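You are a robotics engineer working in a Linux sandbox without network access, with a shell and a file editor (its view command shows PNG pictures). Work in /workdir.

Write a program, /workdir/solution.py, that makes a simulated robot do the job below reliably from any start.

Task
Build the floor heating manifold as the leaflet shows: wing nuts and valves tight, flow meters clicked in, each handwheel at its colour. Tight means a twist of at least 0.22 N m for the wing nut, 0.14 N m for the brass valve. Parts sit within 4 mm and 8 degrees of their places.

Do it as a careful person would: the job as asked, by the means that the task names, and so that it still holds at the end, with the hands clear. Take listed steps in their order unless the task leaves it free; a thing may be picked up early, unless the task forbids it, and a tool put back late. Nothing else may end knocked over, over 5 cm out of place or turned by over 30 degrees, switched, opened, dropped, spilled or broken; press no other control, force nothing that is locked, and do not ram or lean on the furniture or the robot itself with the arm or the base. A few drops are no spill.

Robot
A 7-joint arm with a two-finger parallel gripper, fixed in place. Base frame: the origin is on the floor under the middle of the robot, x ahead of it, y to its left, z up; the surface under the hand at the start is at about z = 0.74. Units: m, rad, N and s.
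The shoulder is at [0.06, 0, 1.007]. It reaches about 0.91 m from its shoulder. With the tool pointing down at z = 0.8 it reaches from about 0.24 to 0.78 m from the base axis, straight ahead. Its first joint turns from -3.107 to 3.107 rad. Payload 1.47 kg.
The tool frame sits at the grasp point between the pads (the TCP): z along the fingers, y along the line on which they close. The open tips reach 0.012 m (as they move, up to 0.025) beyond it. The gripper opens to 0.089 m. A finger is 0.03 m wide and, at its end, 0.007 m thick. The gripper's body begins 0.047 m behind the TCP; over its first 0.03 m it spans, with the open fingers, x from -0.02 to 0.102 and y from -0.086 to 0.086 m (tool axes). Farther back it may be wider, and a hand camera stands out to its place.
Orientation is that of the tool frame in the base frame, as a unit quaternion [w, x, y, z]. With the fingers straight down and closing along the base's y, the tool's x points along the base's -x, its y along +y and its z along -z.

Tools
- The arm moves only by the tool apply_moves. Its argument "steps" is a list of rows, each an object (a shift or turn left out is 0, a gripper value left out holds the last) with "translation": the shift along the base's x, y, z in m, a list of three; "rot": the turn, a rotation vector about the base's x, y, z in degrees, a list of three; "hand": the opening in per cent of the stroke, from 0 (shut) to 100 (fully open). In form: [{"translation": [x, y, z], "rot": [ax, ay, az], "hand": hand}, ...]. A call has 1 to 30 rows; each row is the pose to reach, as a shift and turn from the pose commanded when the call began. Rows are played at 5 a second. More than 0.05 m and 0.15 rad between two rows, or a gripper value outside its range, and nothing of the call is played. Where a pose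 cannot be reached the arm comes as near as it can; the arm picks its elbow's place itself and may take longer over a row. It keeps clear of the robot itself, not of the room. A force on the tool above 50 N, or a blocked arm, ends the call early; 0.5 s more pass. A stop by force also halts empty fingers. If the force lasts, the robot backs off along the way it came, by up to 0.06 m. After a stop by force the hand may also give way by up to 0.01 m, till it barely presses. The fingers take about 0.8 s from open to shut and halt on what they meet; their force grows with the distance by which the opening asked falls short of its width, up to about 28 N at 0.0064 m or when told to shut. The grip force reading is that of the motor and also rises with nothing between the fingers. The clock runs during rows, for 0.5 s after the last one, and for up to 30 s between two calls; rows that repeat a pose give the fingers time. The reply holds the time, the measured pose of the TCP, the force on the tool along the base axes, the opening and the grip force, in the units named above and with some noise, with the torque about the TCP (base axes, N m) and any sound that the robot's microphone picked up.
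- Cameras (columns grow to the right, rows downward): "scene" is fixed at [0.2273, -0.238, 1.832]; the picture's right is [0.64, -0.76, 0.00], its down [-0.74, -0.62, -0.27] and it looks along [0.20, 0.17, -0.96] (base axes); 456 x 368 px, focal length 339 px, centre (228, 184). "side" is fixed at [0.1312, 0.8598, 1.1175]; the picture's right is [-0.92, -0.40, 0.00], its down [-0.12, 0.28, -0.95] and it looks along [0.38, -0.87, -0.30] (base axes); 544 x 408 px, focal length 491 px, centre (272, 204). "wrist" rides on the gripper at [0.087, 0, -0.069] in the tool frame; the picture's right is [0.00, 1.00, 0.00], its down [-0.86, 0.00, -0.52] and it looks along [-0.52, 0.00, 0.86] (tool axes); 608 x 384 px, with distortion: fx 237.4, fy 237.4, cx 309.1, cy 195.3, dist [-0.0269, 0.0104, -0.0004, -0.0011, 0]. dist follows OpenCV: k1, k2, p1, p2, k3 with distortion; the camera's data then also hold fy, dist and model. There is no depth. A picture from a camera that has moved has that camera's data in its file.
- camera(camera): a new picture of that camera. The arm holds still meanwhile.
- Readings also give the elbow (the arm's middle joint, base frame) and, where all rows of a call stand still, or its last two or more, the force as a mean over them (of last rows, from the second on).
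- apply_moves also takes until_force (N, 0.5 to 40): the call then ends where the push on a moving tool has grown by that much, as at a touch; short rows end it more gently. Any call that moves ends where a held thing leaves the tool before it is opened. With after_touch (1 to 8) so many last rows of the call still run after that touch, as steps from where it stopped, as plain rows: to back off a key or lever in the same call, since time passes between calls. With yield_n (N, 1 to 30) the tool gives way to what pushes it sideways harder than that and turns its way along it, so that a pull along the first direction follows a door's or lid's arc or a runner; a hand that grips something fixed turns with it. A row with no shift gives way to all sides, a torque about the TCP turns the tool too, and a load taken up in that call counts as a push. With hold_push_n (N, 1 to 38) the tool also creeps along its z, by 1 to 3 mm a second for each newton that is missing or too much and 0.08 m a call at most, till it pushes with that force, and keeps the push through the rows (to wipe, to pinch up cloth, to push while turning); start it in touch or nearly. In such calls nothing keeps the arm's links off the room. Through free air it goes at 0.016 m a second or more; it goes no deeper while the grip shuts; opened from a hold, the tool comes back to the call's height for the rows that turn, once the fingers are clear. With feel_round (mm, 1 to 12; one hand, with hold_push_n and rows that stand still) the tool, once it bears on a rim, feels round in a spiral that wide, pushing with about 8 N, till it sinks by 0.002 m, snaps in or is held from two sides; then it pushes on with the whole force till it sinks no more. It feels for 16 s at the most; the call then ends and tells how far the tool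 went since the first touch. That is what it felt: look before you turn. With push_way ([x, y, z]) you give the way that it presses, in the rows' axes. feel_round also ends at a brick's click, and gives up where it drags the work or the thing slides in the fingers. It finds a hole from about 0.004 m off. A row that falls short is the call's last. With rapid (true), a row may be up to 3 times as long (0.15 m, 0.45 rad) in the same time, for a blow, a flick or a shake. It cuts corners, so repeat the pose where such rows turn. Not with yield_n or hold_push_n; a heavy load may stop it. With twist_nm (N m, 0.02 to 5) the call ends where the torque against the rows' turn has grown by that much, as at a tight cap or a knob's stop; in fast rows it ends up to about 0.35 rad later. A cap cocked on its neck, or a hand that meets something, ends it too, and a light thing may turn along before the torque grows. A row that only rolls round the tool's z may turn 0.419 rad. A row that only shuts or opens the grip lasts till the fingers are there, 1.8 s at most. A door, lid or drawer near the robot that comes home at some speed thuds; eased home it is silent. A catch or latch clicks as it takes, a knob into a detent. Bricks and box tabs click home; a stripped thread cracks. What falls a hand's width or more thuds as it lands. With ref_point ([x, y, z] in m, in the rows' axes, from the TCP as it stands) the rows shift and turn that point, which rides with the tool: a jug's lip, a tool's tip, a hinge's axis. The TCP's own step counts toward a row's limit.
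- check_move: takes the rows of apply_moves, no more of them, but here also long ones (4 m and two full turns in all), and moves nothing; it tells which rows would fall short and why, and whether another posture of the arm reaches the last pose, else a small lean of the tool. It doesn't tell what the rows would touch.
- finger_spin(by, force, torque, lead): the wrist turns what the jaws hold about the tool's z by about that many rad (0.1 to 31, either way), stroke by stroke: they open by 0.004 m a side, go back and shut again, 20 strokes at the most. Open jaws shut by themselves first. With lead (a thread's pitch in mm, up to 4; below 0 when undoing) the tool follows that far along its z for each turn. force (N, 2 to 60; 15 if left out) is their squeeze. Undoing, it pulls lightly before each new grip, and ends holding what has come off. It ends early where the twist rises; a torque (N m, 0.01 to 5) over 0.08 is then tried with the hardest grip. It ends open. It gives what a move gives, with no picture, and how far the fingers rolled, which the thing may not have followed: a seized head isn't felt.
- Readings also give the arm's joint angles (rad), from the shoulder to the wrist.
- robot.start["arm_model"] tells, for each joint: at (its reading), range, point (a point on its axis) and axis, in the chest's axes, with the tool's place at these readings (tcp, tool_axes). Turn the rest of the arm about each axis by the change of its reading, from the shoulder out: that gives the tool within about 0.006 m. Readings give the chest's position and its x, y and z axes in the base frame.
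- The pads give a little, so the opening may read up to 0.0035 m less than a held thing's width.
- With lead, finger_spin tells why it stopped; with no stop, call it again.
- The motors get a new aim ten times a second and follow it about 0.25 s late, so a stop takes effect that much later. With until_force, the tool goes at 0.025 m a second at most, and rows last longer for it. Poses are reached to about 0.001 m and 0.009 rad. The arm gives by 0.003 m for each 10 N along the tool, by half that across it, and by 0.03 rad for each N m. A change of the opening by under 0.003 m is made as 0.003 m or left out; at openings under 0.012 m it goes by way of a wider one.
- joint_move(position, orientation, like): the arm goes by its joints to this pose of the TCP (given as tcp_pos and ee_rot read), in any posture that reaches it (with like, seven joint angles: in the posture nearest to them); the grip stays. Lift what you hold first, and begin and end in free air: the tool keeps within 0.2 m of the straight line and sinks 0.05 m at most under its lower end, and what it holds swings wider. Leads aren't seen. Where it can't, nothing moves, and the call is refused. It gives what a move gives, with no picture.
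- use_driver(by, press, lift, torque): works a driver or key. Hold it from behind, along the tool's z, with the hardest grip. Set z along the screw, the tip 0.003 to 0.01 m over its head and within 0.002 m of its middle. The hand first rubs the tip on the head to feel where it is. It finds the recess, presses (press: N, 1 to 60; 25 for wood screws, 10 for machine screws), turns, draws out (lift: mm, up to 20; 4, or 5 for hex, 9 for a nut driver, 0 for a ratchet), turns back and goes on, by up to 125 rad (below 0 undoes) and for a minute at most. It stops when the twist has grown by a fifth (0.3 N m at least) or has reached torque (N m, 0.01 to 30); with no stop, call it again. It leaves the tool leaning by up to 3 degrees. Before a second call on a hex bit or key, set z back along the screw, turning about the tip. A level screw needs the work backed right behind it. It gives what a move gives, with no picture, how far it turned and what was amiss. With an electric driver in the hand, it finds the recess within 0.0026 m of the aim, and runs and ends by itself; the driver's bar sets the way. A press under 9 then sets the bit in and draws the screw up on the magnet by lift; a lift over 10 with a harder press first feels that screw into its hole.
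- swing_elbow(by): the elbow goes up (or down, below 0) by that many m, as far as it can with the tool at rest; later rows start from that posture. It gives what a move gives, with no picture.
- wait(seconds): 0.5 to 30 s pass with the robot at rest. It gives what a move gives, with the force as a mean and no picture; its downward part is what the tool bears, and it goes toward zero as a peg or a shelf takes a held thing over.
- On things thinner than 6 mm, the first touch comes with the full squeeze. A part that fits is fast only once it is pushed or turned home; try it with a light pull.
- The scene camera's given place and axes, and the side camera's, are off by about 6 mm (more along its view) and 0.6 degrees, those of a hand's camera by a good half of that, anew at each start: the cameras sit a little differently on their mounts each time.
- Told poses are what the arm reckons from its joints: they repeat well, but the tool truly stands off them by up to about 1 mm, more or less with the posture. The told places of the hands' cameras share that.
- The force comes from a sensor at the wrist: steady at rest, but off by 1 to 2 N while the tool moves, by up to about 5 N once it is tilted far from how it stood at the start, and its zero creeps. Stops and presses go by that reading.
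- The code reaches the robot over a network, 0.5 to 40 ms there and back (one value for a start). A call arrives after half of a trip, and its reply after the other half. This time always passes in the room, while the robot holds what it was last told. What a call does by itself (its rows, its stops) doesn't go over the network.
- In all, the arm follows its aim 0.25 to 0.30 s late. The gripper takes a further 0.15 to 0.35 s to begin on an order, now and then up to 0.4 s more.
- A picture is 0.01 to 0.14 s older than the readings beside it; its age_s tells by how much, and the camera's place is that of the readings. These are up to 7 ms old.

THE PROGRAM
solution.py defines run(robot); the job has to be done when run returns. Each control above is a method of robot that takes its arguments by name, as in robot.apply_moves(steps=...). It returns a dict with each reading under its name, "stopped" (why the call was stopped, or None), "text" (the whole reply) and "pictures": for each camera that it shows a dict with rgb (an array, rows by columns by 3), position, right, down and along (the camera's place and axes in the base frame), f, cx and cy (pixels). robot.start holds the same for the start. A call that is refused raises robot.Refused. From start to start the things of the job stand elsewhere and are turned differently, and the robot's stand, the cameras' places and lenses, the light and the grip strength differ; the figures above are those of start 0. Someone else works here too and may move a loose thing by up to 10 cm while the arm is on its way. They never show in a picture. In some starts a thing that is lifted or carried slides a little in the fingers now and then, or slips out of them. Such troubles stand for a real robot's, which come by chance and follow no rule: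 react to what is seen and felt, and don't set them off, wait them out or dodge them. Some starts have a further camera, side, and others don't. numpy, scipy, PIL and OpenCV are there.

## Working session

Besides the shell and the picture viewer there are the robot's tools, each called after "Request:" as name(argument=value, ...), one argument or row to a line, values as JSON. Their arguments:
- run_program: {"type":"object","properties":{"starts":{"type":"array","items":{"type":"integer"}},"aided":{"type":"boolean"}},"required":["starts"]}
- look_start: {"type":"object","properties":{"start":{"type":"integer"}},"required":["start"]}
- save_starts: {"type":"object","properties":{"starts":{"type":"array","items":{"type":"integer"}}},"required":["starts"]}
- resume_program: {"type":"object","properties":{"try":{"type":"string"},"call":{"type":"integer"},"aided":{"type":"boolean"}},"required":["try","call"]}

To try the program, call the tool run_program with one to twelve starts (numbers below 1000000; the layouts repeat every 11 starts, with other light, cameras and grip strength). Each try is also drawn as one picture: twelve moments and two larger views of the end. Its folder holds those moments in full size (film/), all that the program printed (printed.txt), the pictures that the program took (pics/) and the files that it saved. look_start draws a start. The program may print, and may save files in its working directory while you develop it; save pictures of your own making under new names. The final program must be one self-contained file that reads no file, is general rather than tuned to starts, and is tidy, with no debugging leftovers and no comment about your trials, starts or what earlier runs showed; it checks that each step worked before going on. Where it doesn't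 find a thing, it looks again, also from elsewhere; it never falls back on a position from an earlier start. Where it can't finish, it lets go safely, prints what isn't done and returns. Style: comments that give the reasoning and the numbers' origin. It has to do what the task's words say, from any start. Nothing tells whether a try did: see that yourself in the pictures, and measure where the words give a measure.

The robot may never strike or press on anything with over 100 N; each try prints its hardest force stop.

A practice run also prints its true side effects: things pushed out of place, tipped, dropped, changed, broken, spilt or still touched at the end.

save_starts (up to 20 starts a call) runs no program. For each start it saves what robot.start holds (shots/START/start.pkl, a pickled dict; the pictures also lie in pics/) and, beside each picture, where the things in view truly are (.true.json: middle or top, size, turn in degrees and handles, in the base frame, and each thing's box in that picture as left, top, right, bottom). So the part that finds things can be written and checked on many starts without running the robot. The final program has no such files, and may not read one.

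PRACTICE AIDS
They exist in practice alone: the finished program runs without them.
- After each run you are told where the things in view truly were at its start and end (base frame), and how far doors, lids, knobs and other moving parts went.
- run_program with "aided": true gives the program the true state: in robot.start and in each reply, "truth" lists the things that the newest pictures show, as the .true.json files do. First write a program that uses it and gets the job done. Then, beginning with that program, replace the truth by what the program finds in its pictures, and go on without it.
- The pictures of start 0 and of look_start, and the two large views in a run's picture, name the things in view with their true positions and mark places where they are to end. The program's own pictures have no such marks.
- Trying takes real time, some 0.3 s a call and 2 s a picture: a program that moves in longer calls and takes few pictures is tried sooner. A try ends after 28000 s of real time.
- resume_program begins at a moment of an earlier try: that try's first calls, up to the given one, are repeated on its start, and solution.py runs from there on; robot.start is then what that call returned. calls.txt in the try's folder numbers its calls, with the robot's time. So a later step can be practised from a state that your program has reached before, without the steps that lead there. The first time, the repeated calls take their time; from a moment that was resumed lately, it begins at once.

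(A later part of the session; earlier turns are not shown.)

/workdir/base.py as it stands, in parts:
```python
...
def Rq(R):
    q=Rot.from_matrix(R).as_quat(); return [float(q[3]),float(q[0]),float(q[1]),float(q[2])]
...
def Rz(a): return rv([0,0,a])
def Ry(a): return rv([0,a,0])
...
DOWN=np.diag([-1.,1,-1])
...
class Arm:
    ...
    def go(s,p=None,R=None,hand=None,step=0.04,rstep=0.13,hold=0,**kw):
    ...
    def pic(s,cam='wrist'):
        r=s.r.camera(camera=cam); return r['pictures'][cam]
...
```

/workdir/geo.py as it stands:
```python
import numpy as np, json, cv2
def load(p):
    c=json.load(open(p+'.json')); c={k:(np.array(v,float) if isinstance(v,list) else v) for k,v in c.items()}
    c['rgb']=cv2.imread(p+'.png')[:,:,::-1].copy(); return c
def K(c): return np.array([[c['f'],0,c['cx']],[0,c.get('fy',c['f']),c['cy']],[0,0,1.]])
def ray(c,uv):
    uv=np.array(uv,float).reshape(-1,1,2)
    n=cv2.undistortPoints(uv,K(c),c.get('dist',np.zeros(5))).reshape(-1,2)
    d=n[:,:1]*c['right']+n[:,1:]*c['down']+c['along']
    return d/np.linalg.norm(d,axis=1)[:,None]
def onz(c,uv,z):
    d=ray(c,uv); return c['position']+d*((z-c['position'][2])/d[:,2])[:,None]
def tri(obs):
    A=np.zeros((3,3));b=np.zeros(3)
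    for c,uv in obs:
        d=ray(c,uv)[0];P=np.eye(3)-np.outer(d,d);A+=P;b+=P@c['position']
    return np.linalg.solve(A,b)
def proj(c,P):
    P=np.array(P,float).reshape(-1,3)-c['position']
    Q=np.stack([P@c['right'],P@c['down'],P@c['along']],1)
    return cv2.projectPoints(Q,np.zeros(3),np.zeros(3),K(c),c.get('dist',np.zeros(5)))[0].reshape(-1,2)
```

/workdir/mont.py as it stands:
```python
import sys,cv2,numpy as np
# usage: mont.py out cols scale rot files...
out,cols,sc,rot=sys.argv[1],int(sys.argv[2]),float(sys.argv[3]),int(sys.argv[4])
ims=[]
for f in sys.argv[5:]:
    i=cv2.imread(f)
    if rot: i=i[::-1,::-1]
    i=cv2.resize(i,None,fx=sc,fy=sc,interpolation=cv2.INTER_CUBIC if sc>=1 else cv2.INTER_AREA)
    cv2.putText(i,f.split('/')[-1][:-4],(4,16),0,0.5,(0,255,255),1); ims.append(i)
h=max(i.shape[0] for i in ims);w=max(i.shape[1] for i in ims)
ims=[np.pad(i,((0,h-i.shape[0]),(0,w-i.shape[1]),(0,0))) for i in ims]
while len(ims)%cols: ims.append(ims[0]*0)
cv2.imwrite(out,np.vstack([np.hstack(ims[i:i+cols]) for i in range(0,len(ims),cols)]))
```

View /workdir/v/l0.png

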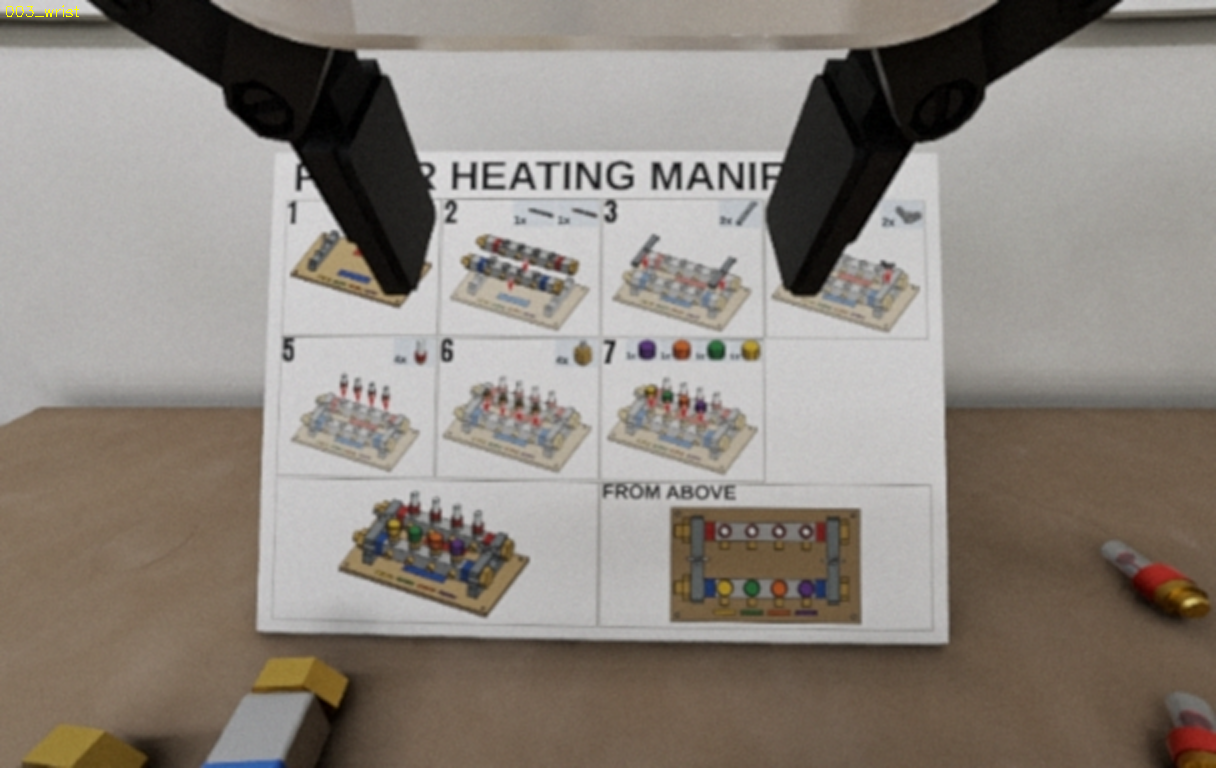

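View /workdir/v/l1.png

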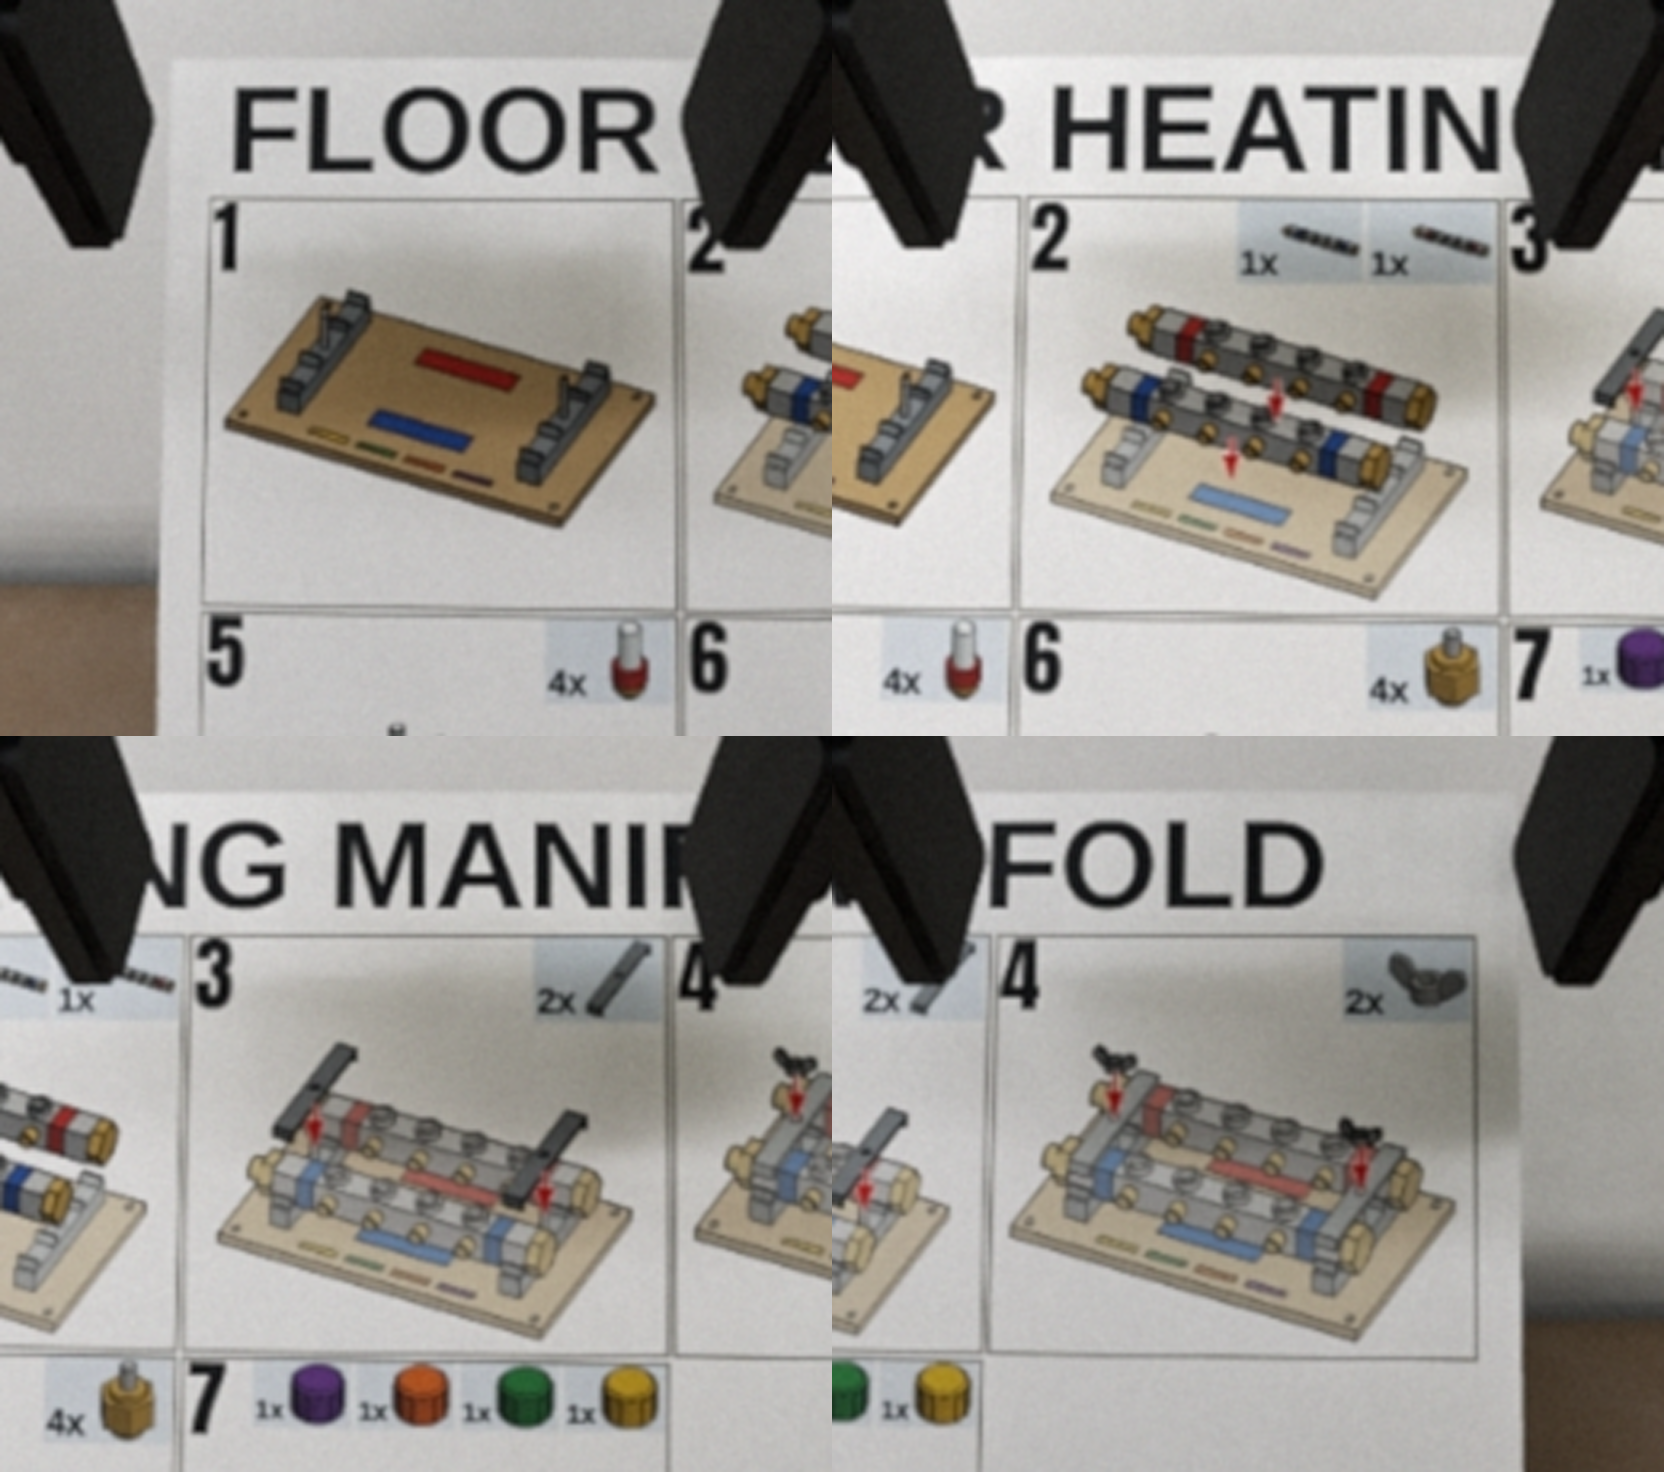

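View /workdir/v/l2.png

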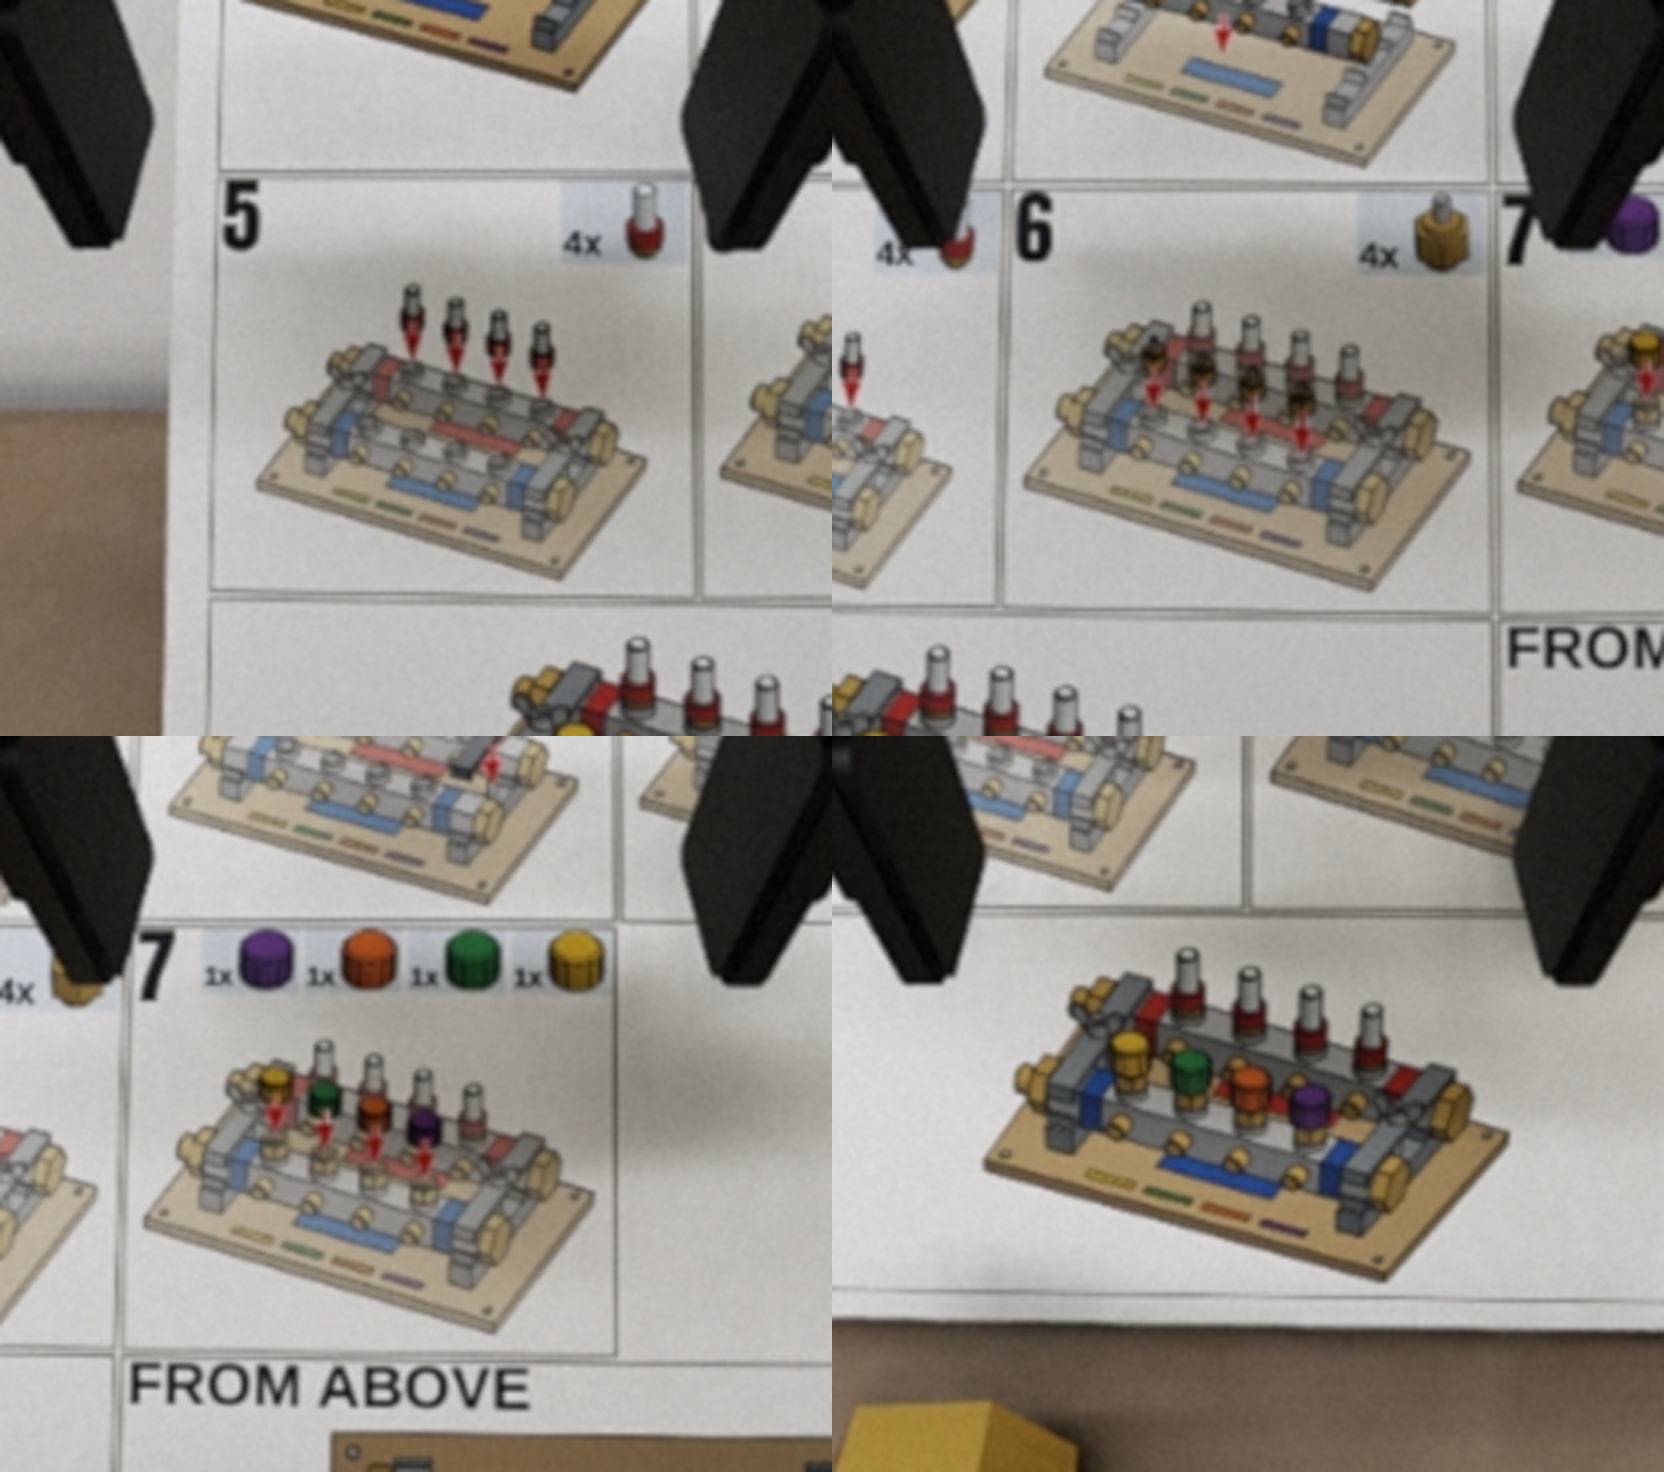

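View /workdir/v/l3.png

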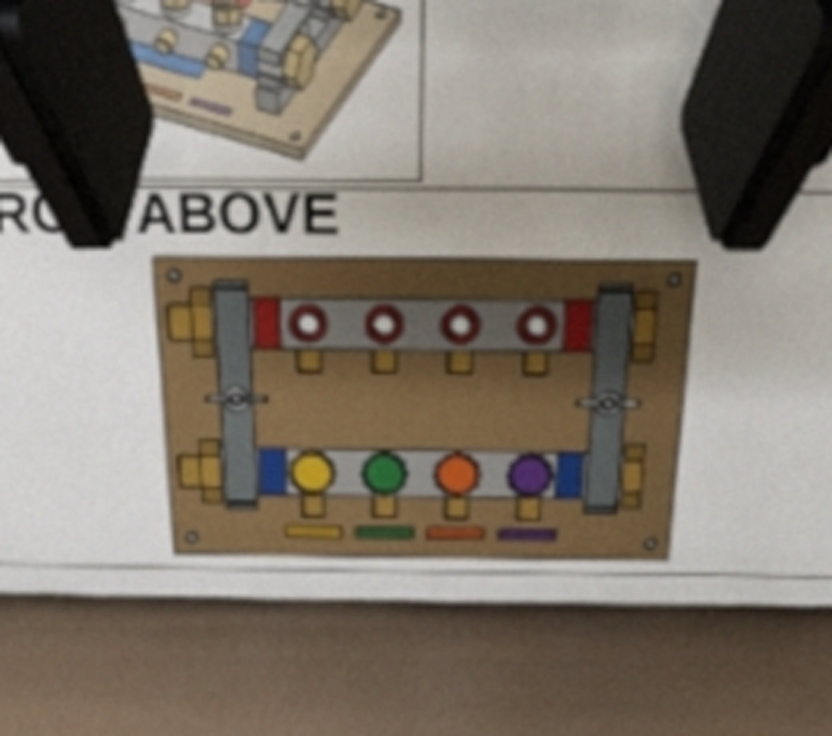

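```bash
cd /workdir; P=runs/003_start0/pics; python3 mont.py v/a.png 2 1.5 1 $P/0{28,30,32,35,37,40}_wrist.png;  python3 mont.py v/b.png 2 1.5 1 $P/0{43,46,48,50,53,55}_wrist.png
```

```text
(no output)
```

View /workdir/v/a.png

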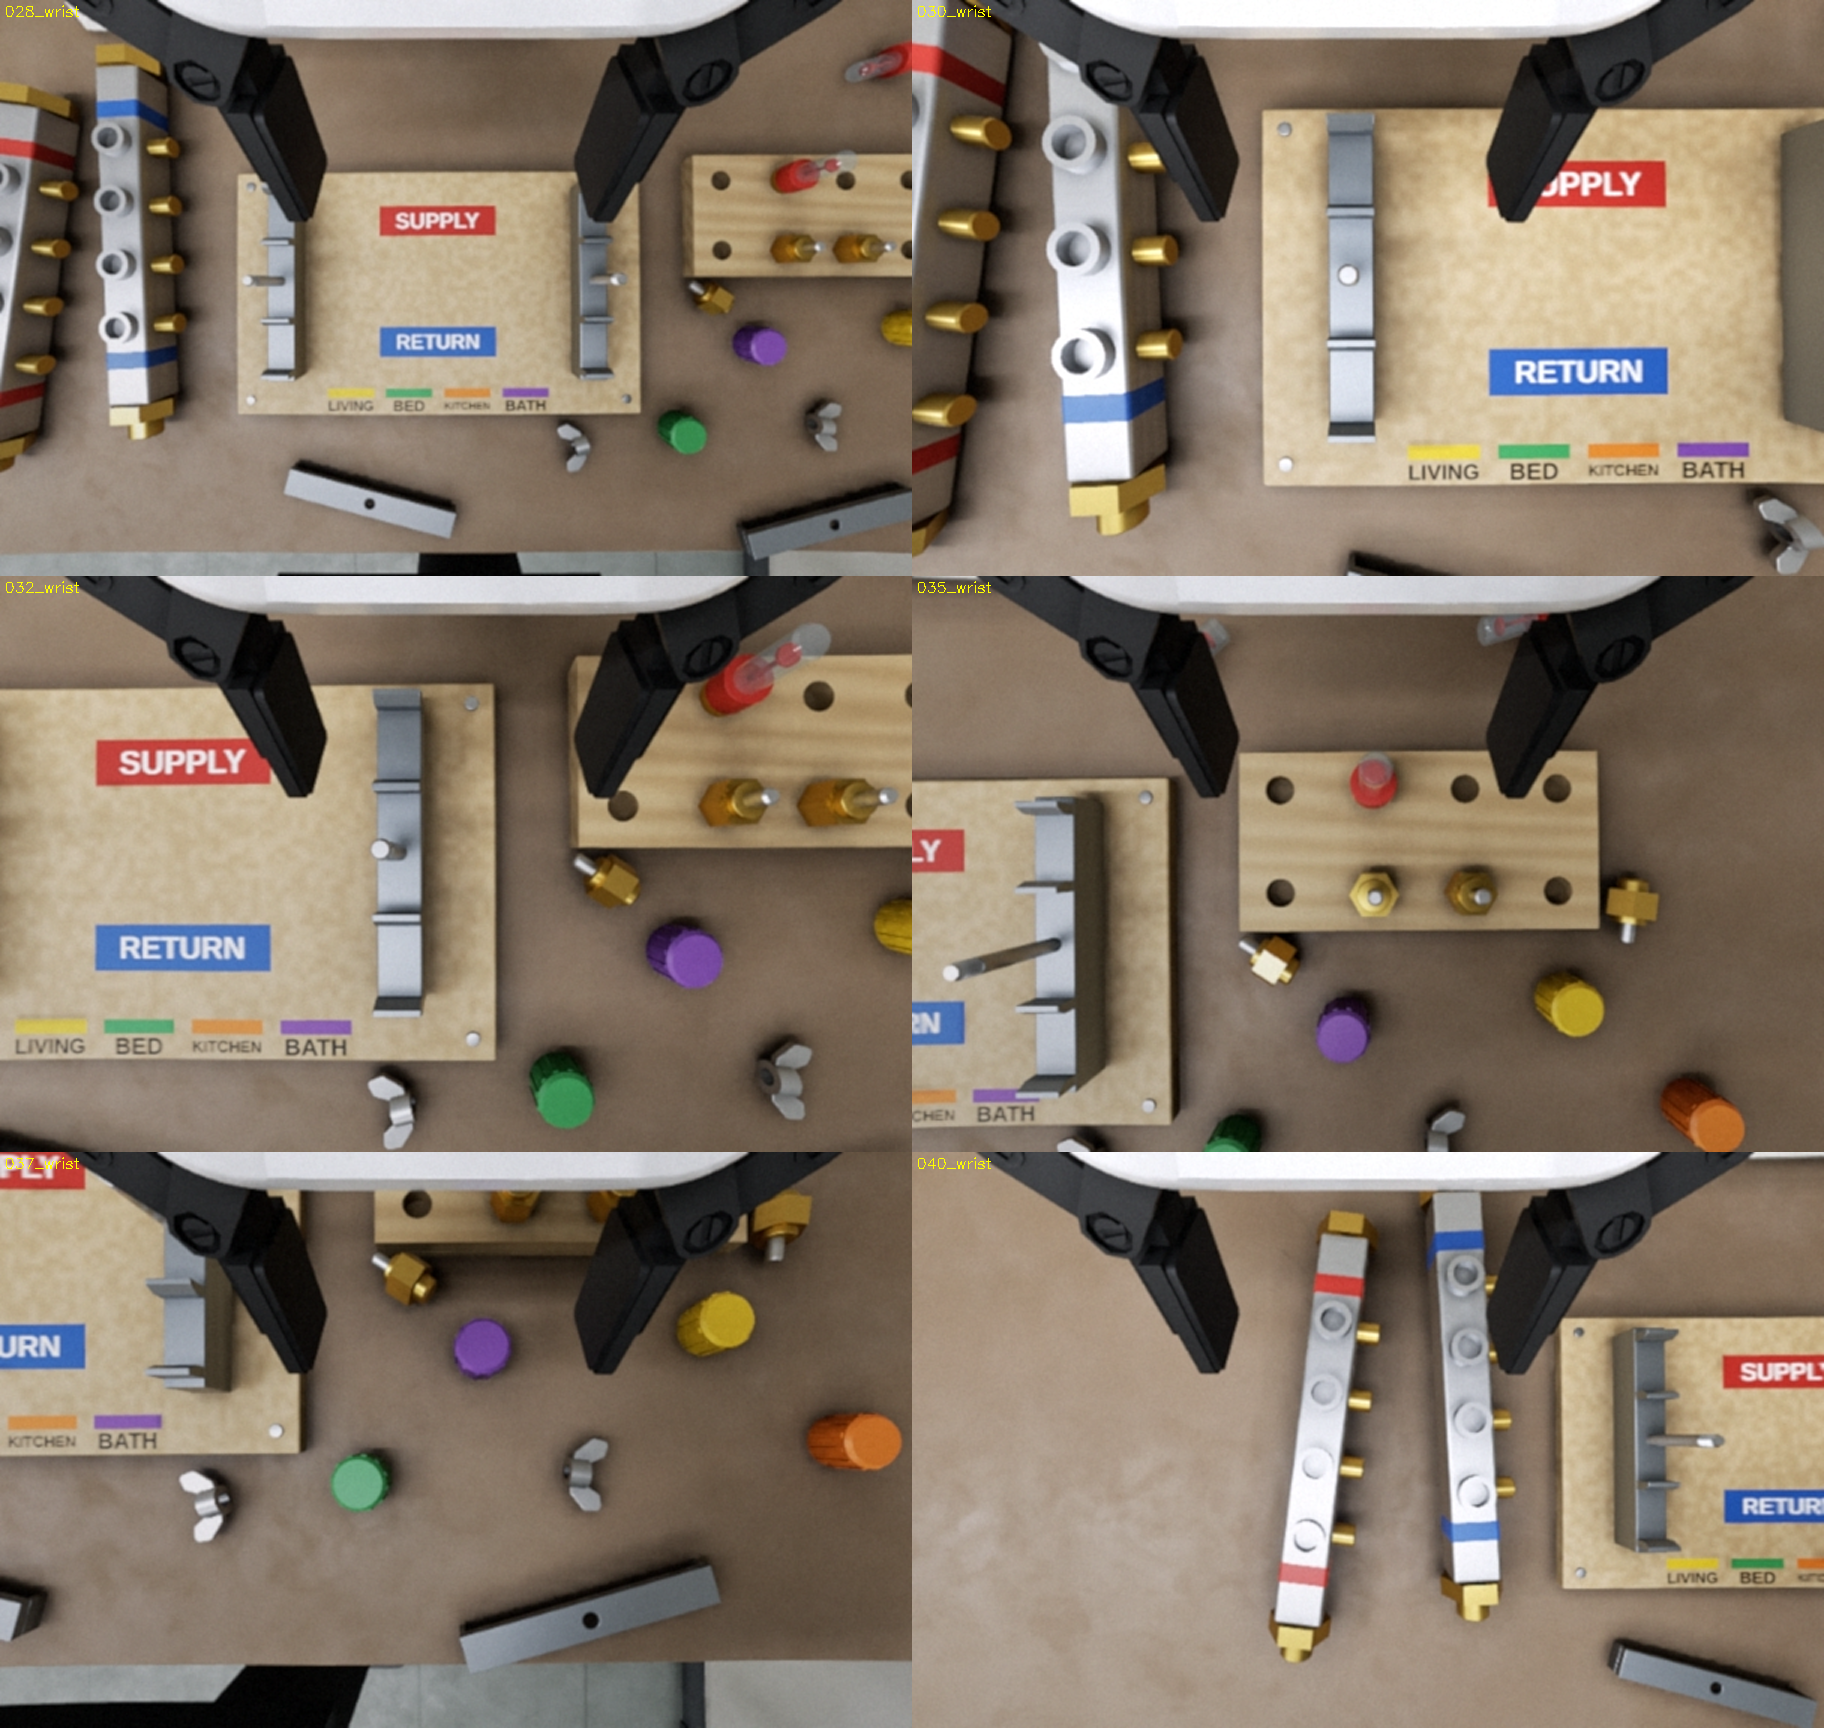

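View /workdir/v/b.png

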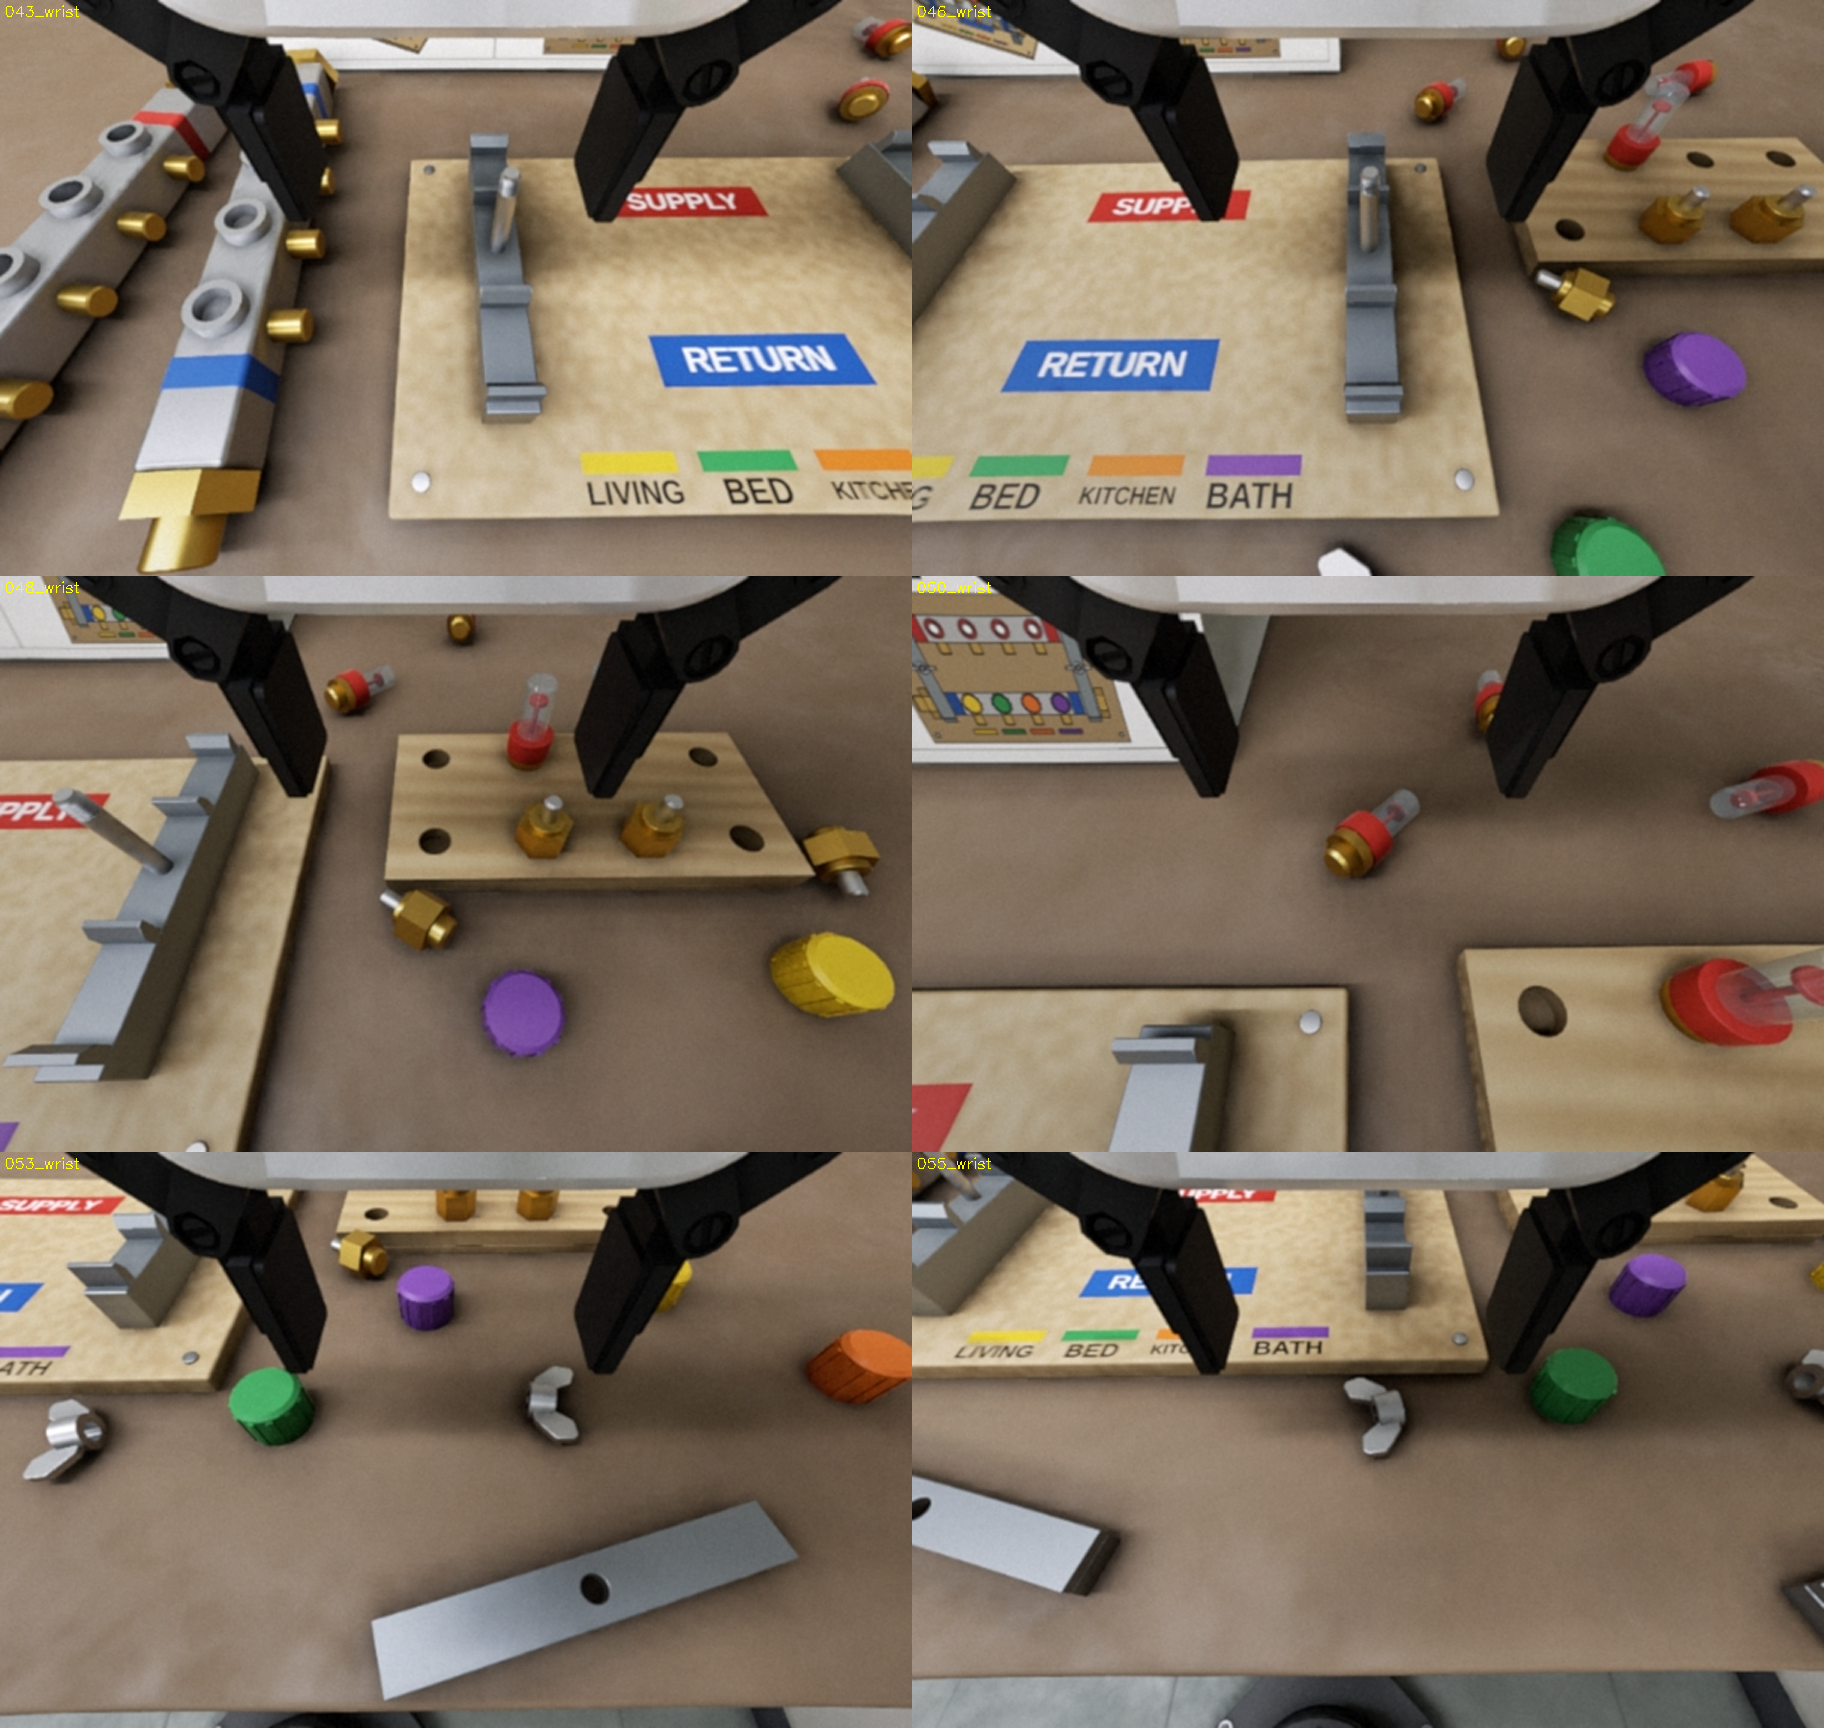

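```bash
cd /workdir; cat > cal0.py <<'EOF'
from geo import *
from scipy.optimize import least_squares
from scipy.ndimage import map_coordinates
from scipy.spatial.transform import Rotation as Rot
import pickle
P='runs/003_start0/pics/'
def L(n): return load(P+'%03d_wrist'%n)
def f(x,y): return [607-x/1.5+0.17,383-y/1.5+0.17]
c=L(28)
for name,pts in dict(board=[(238,174),(640,174),(640,413),(238,413)],red=[(380,206),(495,235)],blue=[(380,327),(496,356)],y=[(328,388),(374,397)],g=[(386,388),(432,397)],o=[(444,388),(491,397)],p=[(503,388),(549,397)]).items():
    print(name,onz(c,[f(*p) for p in pts],0.75).round(4)[:,:2].tolist())
a,b=L(30),L(43)
print(tri([(a,f(1489-912,349)),(b,f(649,336)),(c,f(380,327))]))
print('stud',tri([(a,f(1348-912,274)),(b,f(510,173)),(c,f(248,281)),(L(40),f(1716-912,1441-1152))]))
print('stud',tri([(L(32),f(380,849-576)),(L(46),f(1369-912,173)),(c,f(620,280)),(L(35),f(950-912,973-576))]))
EOF
python3 cal0.py; cat runs/003_start0/pics/028_wrist.json
```

```text
board [[0.5648, 0.2091], [0.564, -0.1341], [0.3605, -0.1331], [0.3611, 0.2089]]
red [[0.5366, 0.0872], [0.5118, -0.0101]]
blue [[0.4343, 0.0872], [0.4096, -0.0106]]
y [[0.3826, 0.1316], [0.3751, 0.0925]]
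g [[0.3827, 0.0823], [0.3751, 0.0435]]
o [[0.3827, 0.0333], [0.3749, -0.0063]]
p [[0.3825, -0.0165], [0.3747, -0.0554]]
[0.43586184 0.08948736 0.74841741]
stud [0.47448482 0.16477589 0.81646406]
stud [ 0.47456078 -0.08501555  0.81670369]
{"position": [0.4706, 0.031, 1.0505], "right": [0.0021, 1.0, -0.0018], "down": [1.0, -0.0021, 0.0057], "along": [0.0057, -0.0017, -1.0], "f": 237.4, "cx": 309.1, "cy": 195.3, "fy": 237.4, "dist": [-0.0269, 0.0104, -0.0004, -0.0011, 0], "model": "radial", "age_s": 0.029}
```

```bash
cd /workdir; cat > cal1.py <<'EOF'
from geo import *
from scipy.optimize import least_squares
from scipy.ndimage import map_coordinates
from scipy.spatial.transform import Rotation as Rot
import pickle
P='runs/003_start0/pics/'
def L(n): return load(P+'%03d_wrist'%n)
def corr(c,e):
    c=dict(c); R=np.stack([c['right'],c['down'],c['along']],1)
    c['position']=c['position']+R@e[:3]; R=R@Rot.from_rotvec(e[3:6]).as_matrix()
    c['right'],c['down'],c['along']=R.T
    if len(e)>6: c['f']=c['fy']=c['f']*(1+e[6])
    return c
# board frame: u to the right (-y), v to the back (+x)
names='x y z yaw vr vb hw hh vl pl lw lh'.split()
g0=np.array([0.474,0.040,0.749,0, 0.051,-0.051,0.049,0.0125,-0.094,0.05,0.02,0.004])
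def pts(g):
    x,y,z,yaw,vr,vb,hw,hh,vl,pl,lw,lh=g
    rects=[(0,vr,hw,hh),(0,vb,hw,hh)]+[((i-1.5)*pl,vl,lw,lh) for i in range(4)]
    A=[];N=[]
    for (u,v,w,h) in rects:
        for t in np.linspace(-.85,.85,12):
            for s in (-1,1): A.append((u+t*w,v+s*h));N.append((1,0))
        for t in np.linspace(-.6,.6,6 if h>.01 else 3):
            for s in (-1,1): A.append((u+s*w,v+t*h));N.append((0,1))
    A=np.array(A);N=np.array(N,float)
    eu=np.array([np.sin(yaw),-np.cos(yaw),0]);ev=np.array([np.cos(yaw),np.sin(yaw),0])
    return np.array([x,y,z])+A[:,:1]*eu+A[:,1:]*ev, N[:,:1]*eu+N[:,1:]*ev
if __name__=='__main__':
  cams=[L(n) for n in (28,30,32,35,37,40,43,46,48,53,55)]+[load('shots/0/pics/000_wrist')]
  p=np.r_[g0,np.zeros(7)]
  for it,rng in enumerate((8,6,4,3,2,2)):
    obs=[]
    X,T=pts(p[:12])
    for c in cams:
        cc=corr(c,p[12:]); uv=proj(cc,X); t=proj(cc,X+T*1e-3)-uv; t/=np.linalg.norm(t,axis=1)[:,None]; n=t[:,::-1]*[1,-1]
        im=cv2.GaussianBlur(c['rgb'].astype(np.float32),(0,0),0.6)
        s=np.arange(-rng-1,rng+1.01,0.25); q=uv[:,None]+s[None,:,None]*n[:,None]
        pr=np.stack([map_coordinates(im[...,k],[q[...,1],q[...,0]],order=3,mode='nearest') for k in range(3)],-1)
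        gr=np.linalg.norm(pr[:,8:]-pr[:,:-8],axis=2); ss=s[4:-4]; k=gr.argmax(1); ok=(k>0)&(k<len(ss)-1)&(gr.max(1)>25)&(pr.max(2).min(1)>90)
        ok&=(uv[:,0]>8)&(uv[:,0]<600)&(uv[:,1]>8)&(uv[:,1]<345)&(((X-cc['position'])@cc['along'])>0.03)
        k=np.clip(k,1,len(ss)-2); i=np.arange(len(k)); a,b,d=gr[i,k-1],gr[i,k],gr[i,k+1]
        off=ss[k]+0.25*0.5*(a-d)/(a-2*b+d-1e-9)
        obs.append((ok,uv+off[:,None]*n,n))
    def res(p,split=False):
        X,_=pts(p[:12]); r=[((proj(corr(c,p[12:]),X)-o[1])*o[2]).sum(1)[o[0]] for c,o in zip(cams,obs)]
        if split: return r
        return np.concatenate(r+[p[12:15]/0.003*0.3,p[15:18]/0.006*.3,p[18:]*1e4])
    p=least_squares(res,p,loss='cauchy',f_scale=0.5,x_scale=0.001).x
    print(it,[(len(r),round(float(np.median(abs(r))),2)) for r in res(p,True)])
  print(dict(zip(names,p[:12].round(5)))); print(p[12:].round(5))
EOF
python3 cal1.py
```

```text
0 [(186, 0.41), (165, 0.14), (165, 0.22), (54, 0.54), (61, 0.26), (109, 1.76), (134, 0.14), (137, 0.24), (7, 4.5), (26, 2.56), (101, 0.36), (173, 2.74)]
1 [(166, 0.33), (174, 0.11), (182, 0.17), (59, 0.35), (72, 0.18), (101, 0.36), (137, 0.12), (150, 0.17), (13, 0.29), (39, 0.37), (108, 0.24), (172, 0.29)]
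2 [(176, 0.24), (170, 0.08), (180, 0.15), (61, 0.36), (65, 0.15), (108, 0.24), (132, 0.11), (147, 0.15), (15, 0.12), (38, 0.32), (113, 0.19), (182, 0.16)]
3 [(190, 0.24), (162, 0.08), (171, 0.12), (62, 0.29), (70, 0.15), (111, 0.24), (143, 0.1), (164, 0.14), (16, 0.13), (38, 0.28), (116, 0.18), (175, 0.13)]
4 [(183, 0.22), (180, 0.08), (186, 0.11), (58, 0.17), (72, 0.13), (103, 0.2), (146, 0.1), (164, 0.15), (16, 0.11), (38, 0.12), (109, 0.15), (183, 0.12)]
5 [(183, 0.22), (180, 0.08), (186, 0.11), (58, 0.17), (73, 0.11), (103, 0.2), (146, 0.1), (164, 0.15), (15, 0.12), (38, 0.12), (111, 0.15), (183, 0.12)]
{'x': np.float64(0.47871), 'y': np.float64(-0.06258), 'z': np.float64(0.75257), 'yaw': np.float64(0.00061), 'vr': np.float64(0.04844), 'vb': np.float64(-0.05562), 'hw': np.float64(0.04965), 'hh': np.float64(0.01275), 'vl': np.float64(-0.09963), 'pl': np.float64(0.04995), 'lw': np.float64(0.01982), 'lh': np.float64(0.00383)}
[-1.0267e-01  6.1000e-04 -7.9300e-03 -3.6700e-03  3.3100e-03  1.8500e-03
  1.0000e-05]
```

```bash
cd /workdir; cat >> base.py <<'EOF'
class Kin:
    def __init__(s,start):
        m=start['arm_model']; s.at=np.array(m['at']); s.lo,s.hi=np.array(m['range']).T
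        s.pt=np.array(m['point'])+np.array(start['chest position']); s.ax=np.array(m['axis']); s.ax/=np.linalg.norm(s.ax,axis=1)[:,None]
        s.tcp=np.array(m['tcp'])+np.array(start['chest position']); s.R0=np.array(m['tool_axes']).T
        s.K=np.array([np.cross(np.eye(3),a) for a in s.ax]); s.K2=s.K@s.K
    def fk(s,q):
        d=q-s.at; E=np.eye(3)+np.sin(d)[:,None,None]*s.K+(1-np.cos(d))[:,None,None]*s.K2
        R=np.eye(3); t=np.zeros(3); P=np.empty((7,3)); A=np.empty((7,3))
        for i in range(7):
            P[i]=R@s.pt[i]+t; A[i]=R@s.ax[i]; R=R@E[i]; t=P[i]-R@s.pt[i]
        return R@s.tcp+t,R@s.R0,P,A
    def ik(s,p,R,q,n=60):
        q=np.array(q,float); lo,hi=s.lo+0.05,s.hi-0.05
        for i in range(n):
            t,Rt,P,A=s.fk(q); e=np.r_[p-t,0.3*Rot.from_matrix(R@Rt.T).as_rotvec(),-0.01*q[2]]
            J=np.vstack([np.cross(A,t-P).T,0.3*A.T,[0,0,0.01,0,0,0,0]])
            dq=np.linalg.solve(J.T@J+1e-4*np.eye(7),J.T@e); dq*=min(1,0.5/np.abs(dq).max())
            q=q+dq; q[6]=(q[6]+np.pi)%(2*np.pi)-np.pi; q=np.clip(q,lo,hi)
            if np.abs(dq).max()<1e-3: break
        return q if np.linalg.norm(e[:6])<1.5e-3 else None
    def solve(s,p,R):
        az=np.arctan2(p[1],p[0]-0.06)
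        return s.ik(p,R,[az,0.2,0,1.8,0,1.4,0])
def tool(az,tilt=0):
    # camera looks toward azimuth az; tilt>0 points the fingers toward az (camera side down)
    return Rz(az)@Ry(-tilt)@DOWN
def jm(a,k,p,R):
    q=k.solve(np.array(p),R)
    if q is None: print('no ik',p); return False
    t=a.last['t']
    try: a.last=a.r.joint_move(position=list(map(float,p)),orientation=Rq(R),like=q.tolist())
    except a.r.Refused as e: print('refused',p,q.round(2),e); return False
    a.p=np.array(p,float);a.R=R
    print('jm %.1fs'%(a.last['t']-t),q.round(2),np.round(a.last['joint angles'],2),(np.array(a.last['tcp_pos'])-p).round(4),a.last['stopped'])
    return True
def campose(target,R,dist):
    return np.array(target)-R@np.array([-0.517,0,0.856])*dist-R@np.array([0.087,0,-0.069])
EOF
cat base.py > solution.py; cat >> solution.py <<'EOF'
def run(robot):
    a=Arm(robot);k=Kin(robot.start)
    def look(t,az,tilt,d,via=True):
        R=tool(az*D,tilt*D); p=campose(t,R,d)
        if k.solve(p,R) is None: print('no ik',t,az,tilt); return
        if via: a.go([a.p[0],a.p[1],max(a.p[2],0.92)])
        if jm(a,k,[p[0],p[1],max(p[2],0.92)],R):
            if p[2]<0.92: a.go(p)
            a.pic(); print('pic',t,az,tilt,d)
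    B=[0.465,0.04,0.75]
    for az,tilt,d in ((60,0,0.25),(120,0,0.25),(170,-20,0.25),(-60,0,0.25),(-120,0,0.25),(0,0,0.25),(0,-31,0.22)): look(B,az,tilt,d)
    print(a.last['text'])
    look([0.47,0.165,0.79],90,15,0.15); look([0.47,-0.085,0.79],-90,15,0.15)
    look([0.50,0.29,0.78],0,-31,0.2);look([0.43,0.29,0.77],90,10,0.15); look([0.58,0.29,0.77],90,10,0.15);look([0.44,0.39,0.77],-90,10,0.17)
    look([0.641,-0.147,0.75],49,-31,0.135);look([0.641,-0.147,0.75],49,0,0.135)
    look([0.462,-0.194,0.75],57,-31,0.135)
    look([0.347,-0.299,0.75],83,-31,0.125);look([0.347,-0.299,0.75],-97,10,0.125);look([0.347,-0.299,0.75],83,10,0.125)
    look([0.56,-0.257,0.79],-45,20,0.135)
    look([0.5,-0.28,0.78],0,20,0.15)
    look([0.265,-0.299,0.75],-90,10,0.15)
    look([0.284,0.1,0.75],120,-10,0.15)
    print(robot.check_move(steps=[dict(translation=[0.8,0,0.1])])['text'])
    a.go([a.p[0],a.p[1],0.95]); jm(a,k,[0.4,-0.3,0.95],DOWN)
    for h in (60,40,27,15,0):
        a.go(hand=h,hold=4); print(h,a.last['opening'],a.last['grasp_force']); a.pic()
    a.pic('scene');a.pic('side')
EOF
```

```text
(no output)
```

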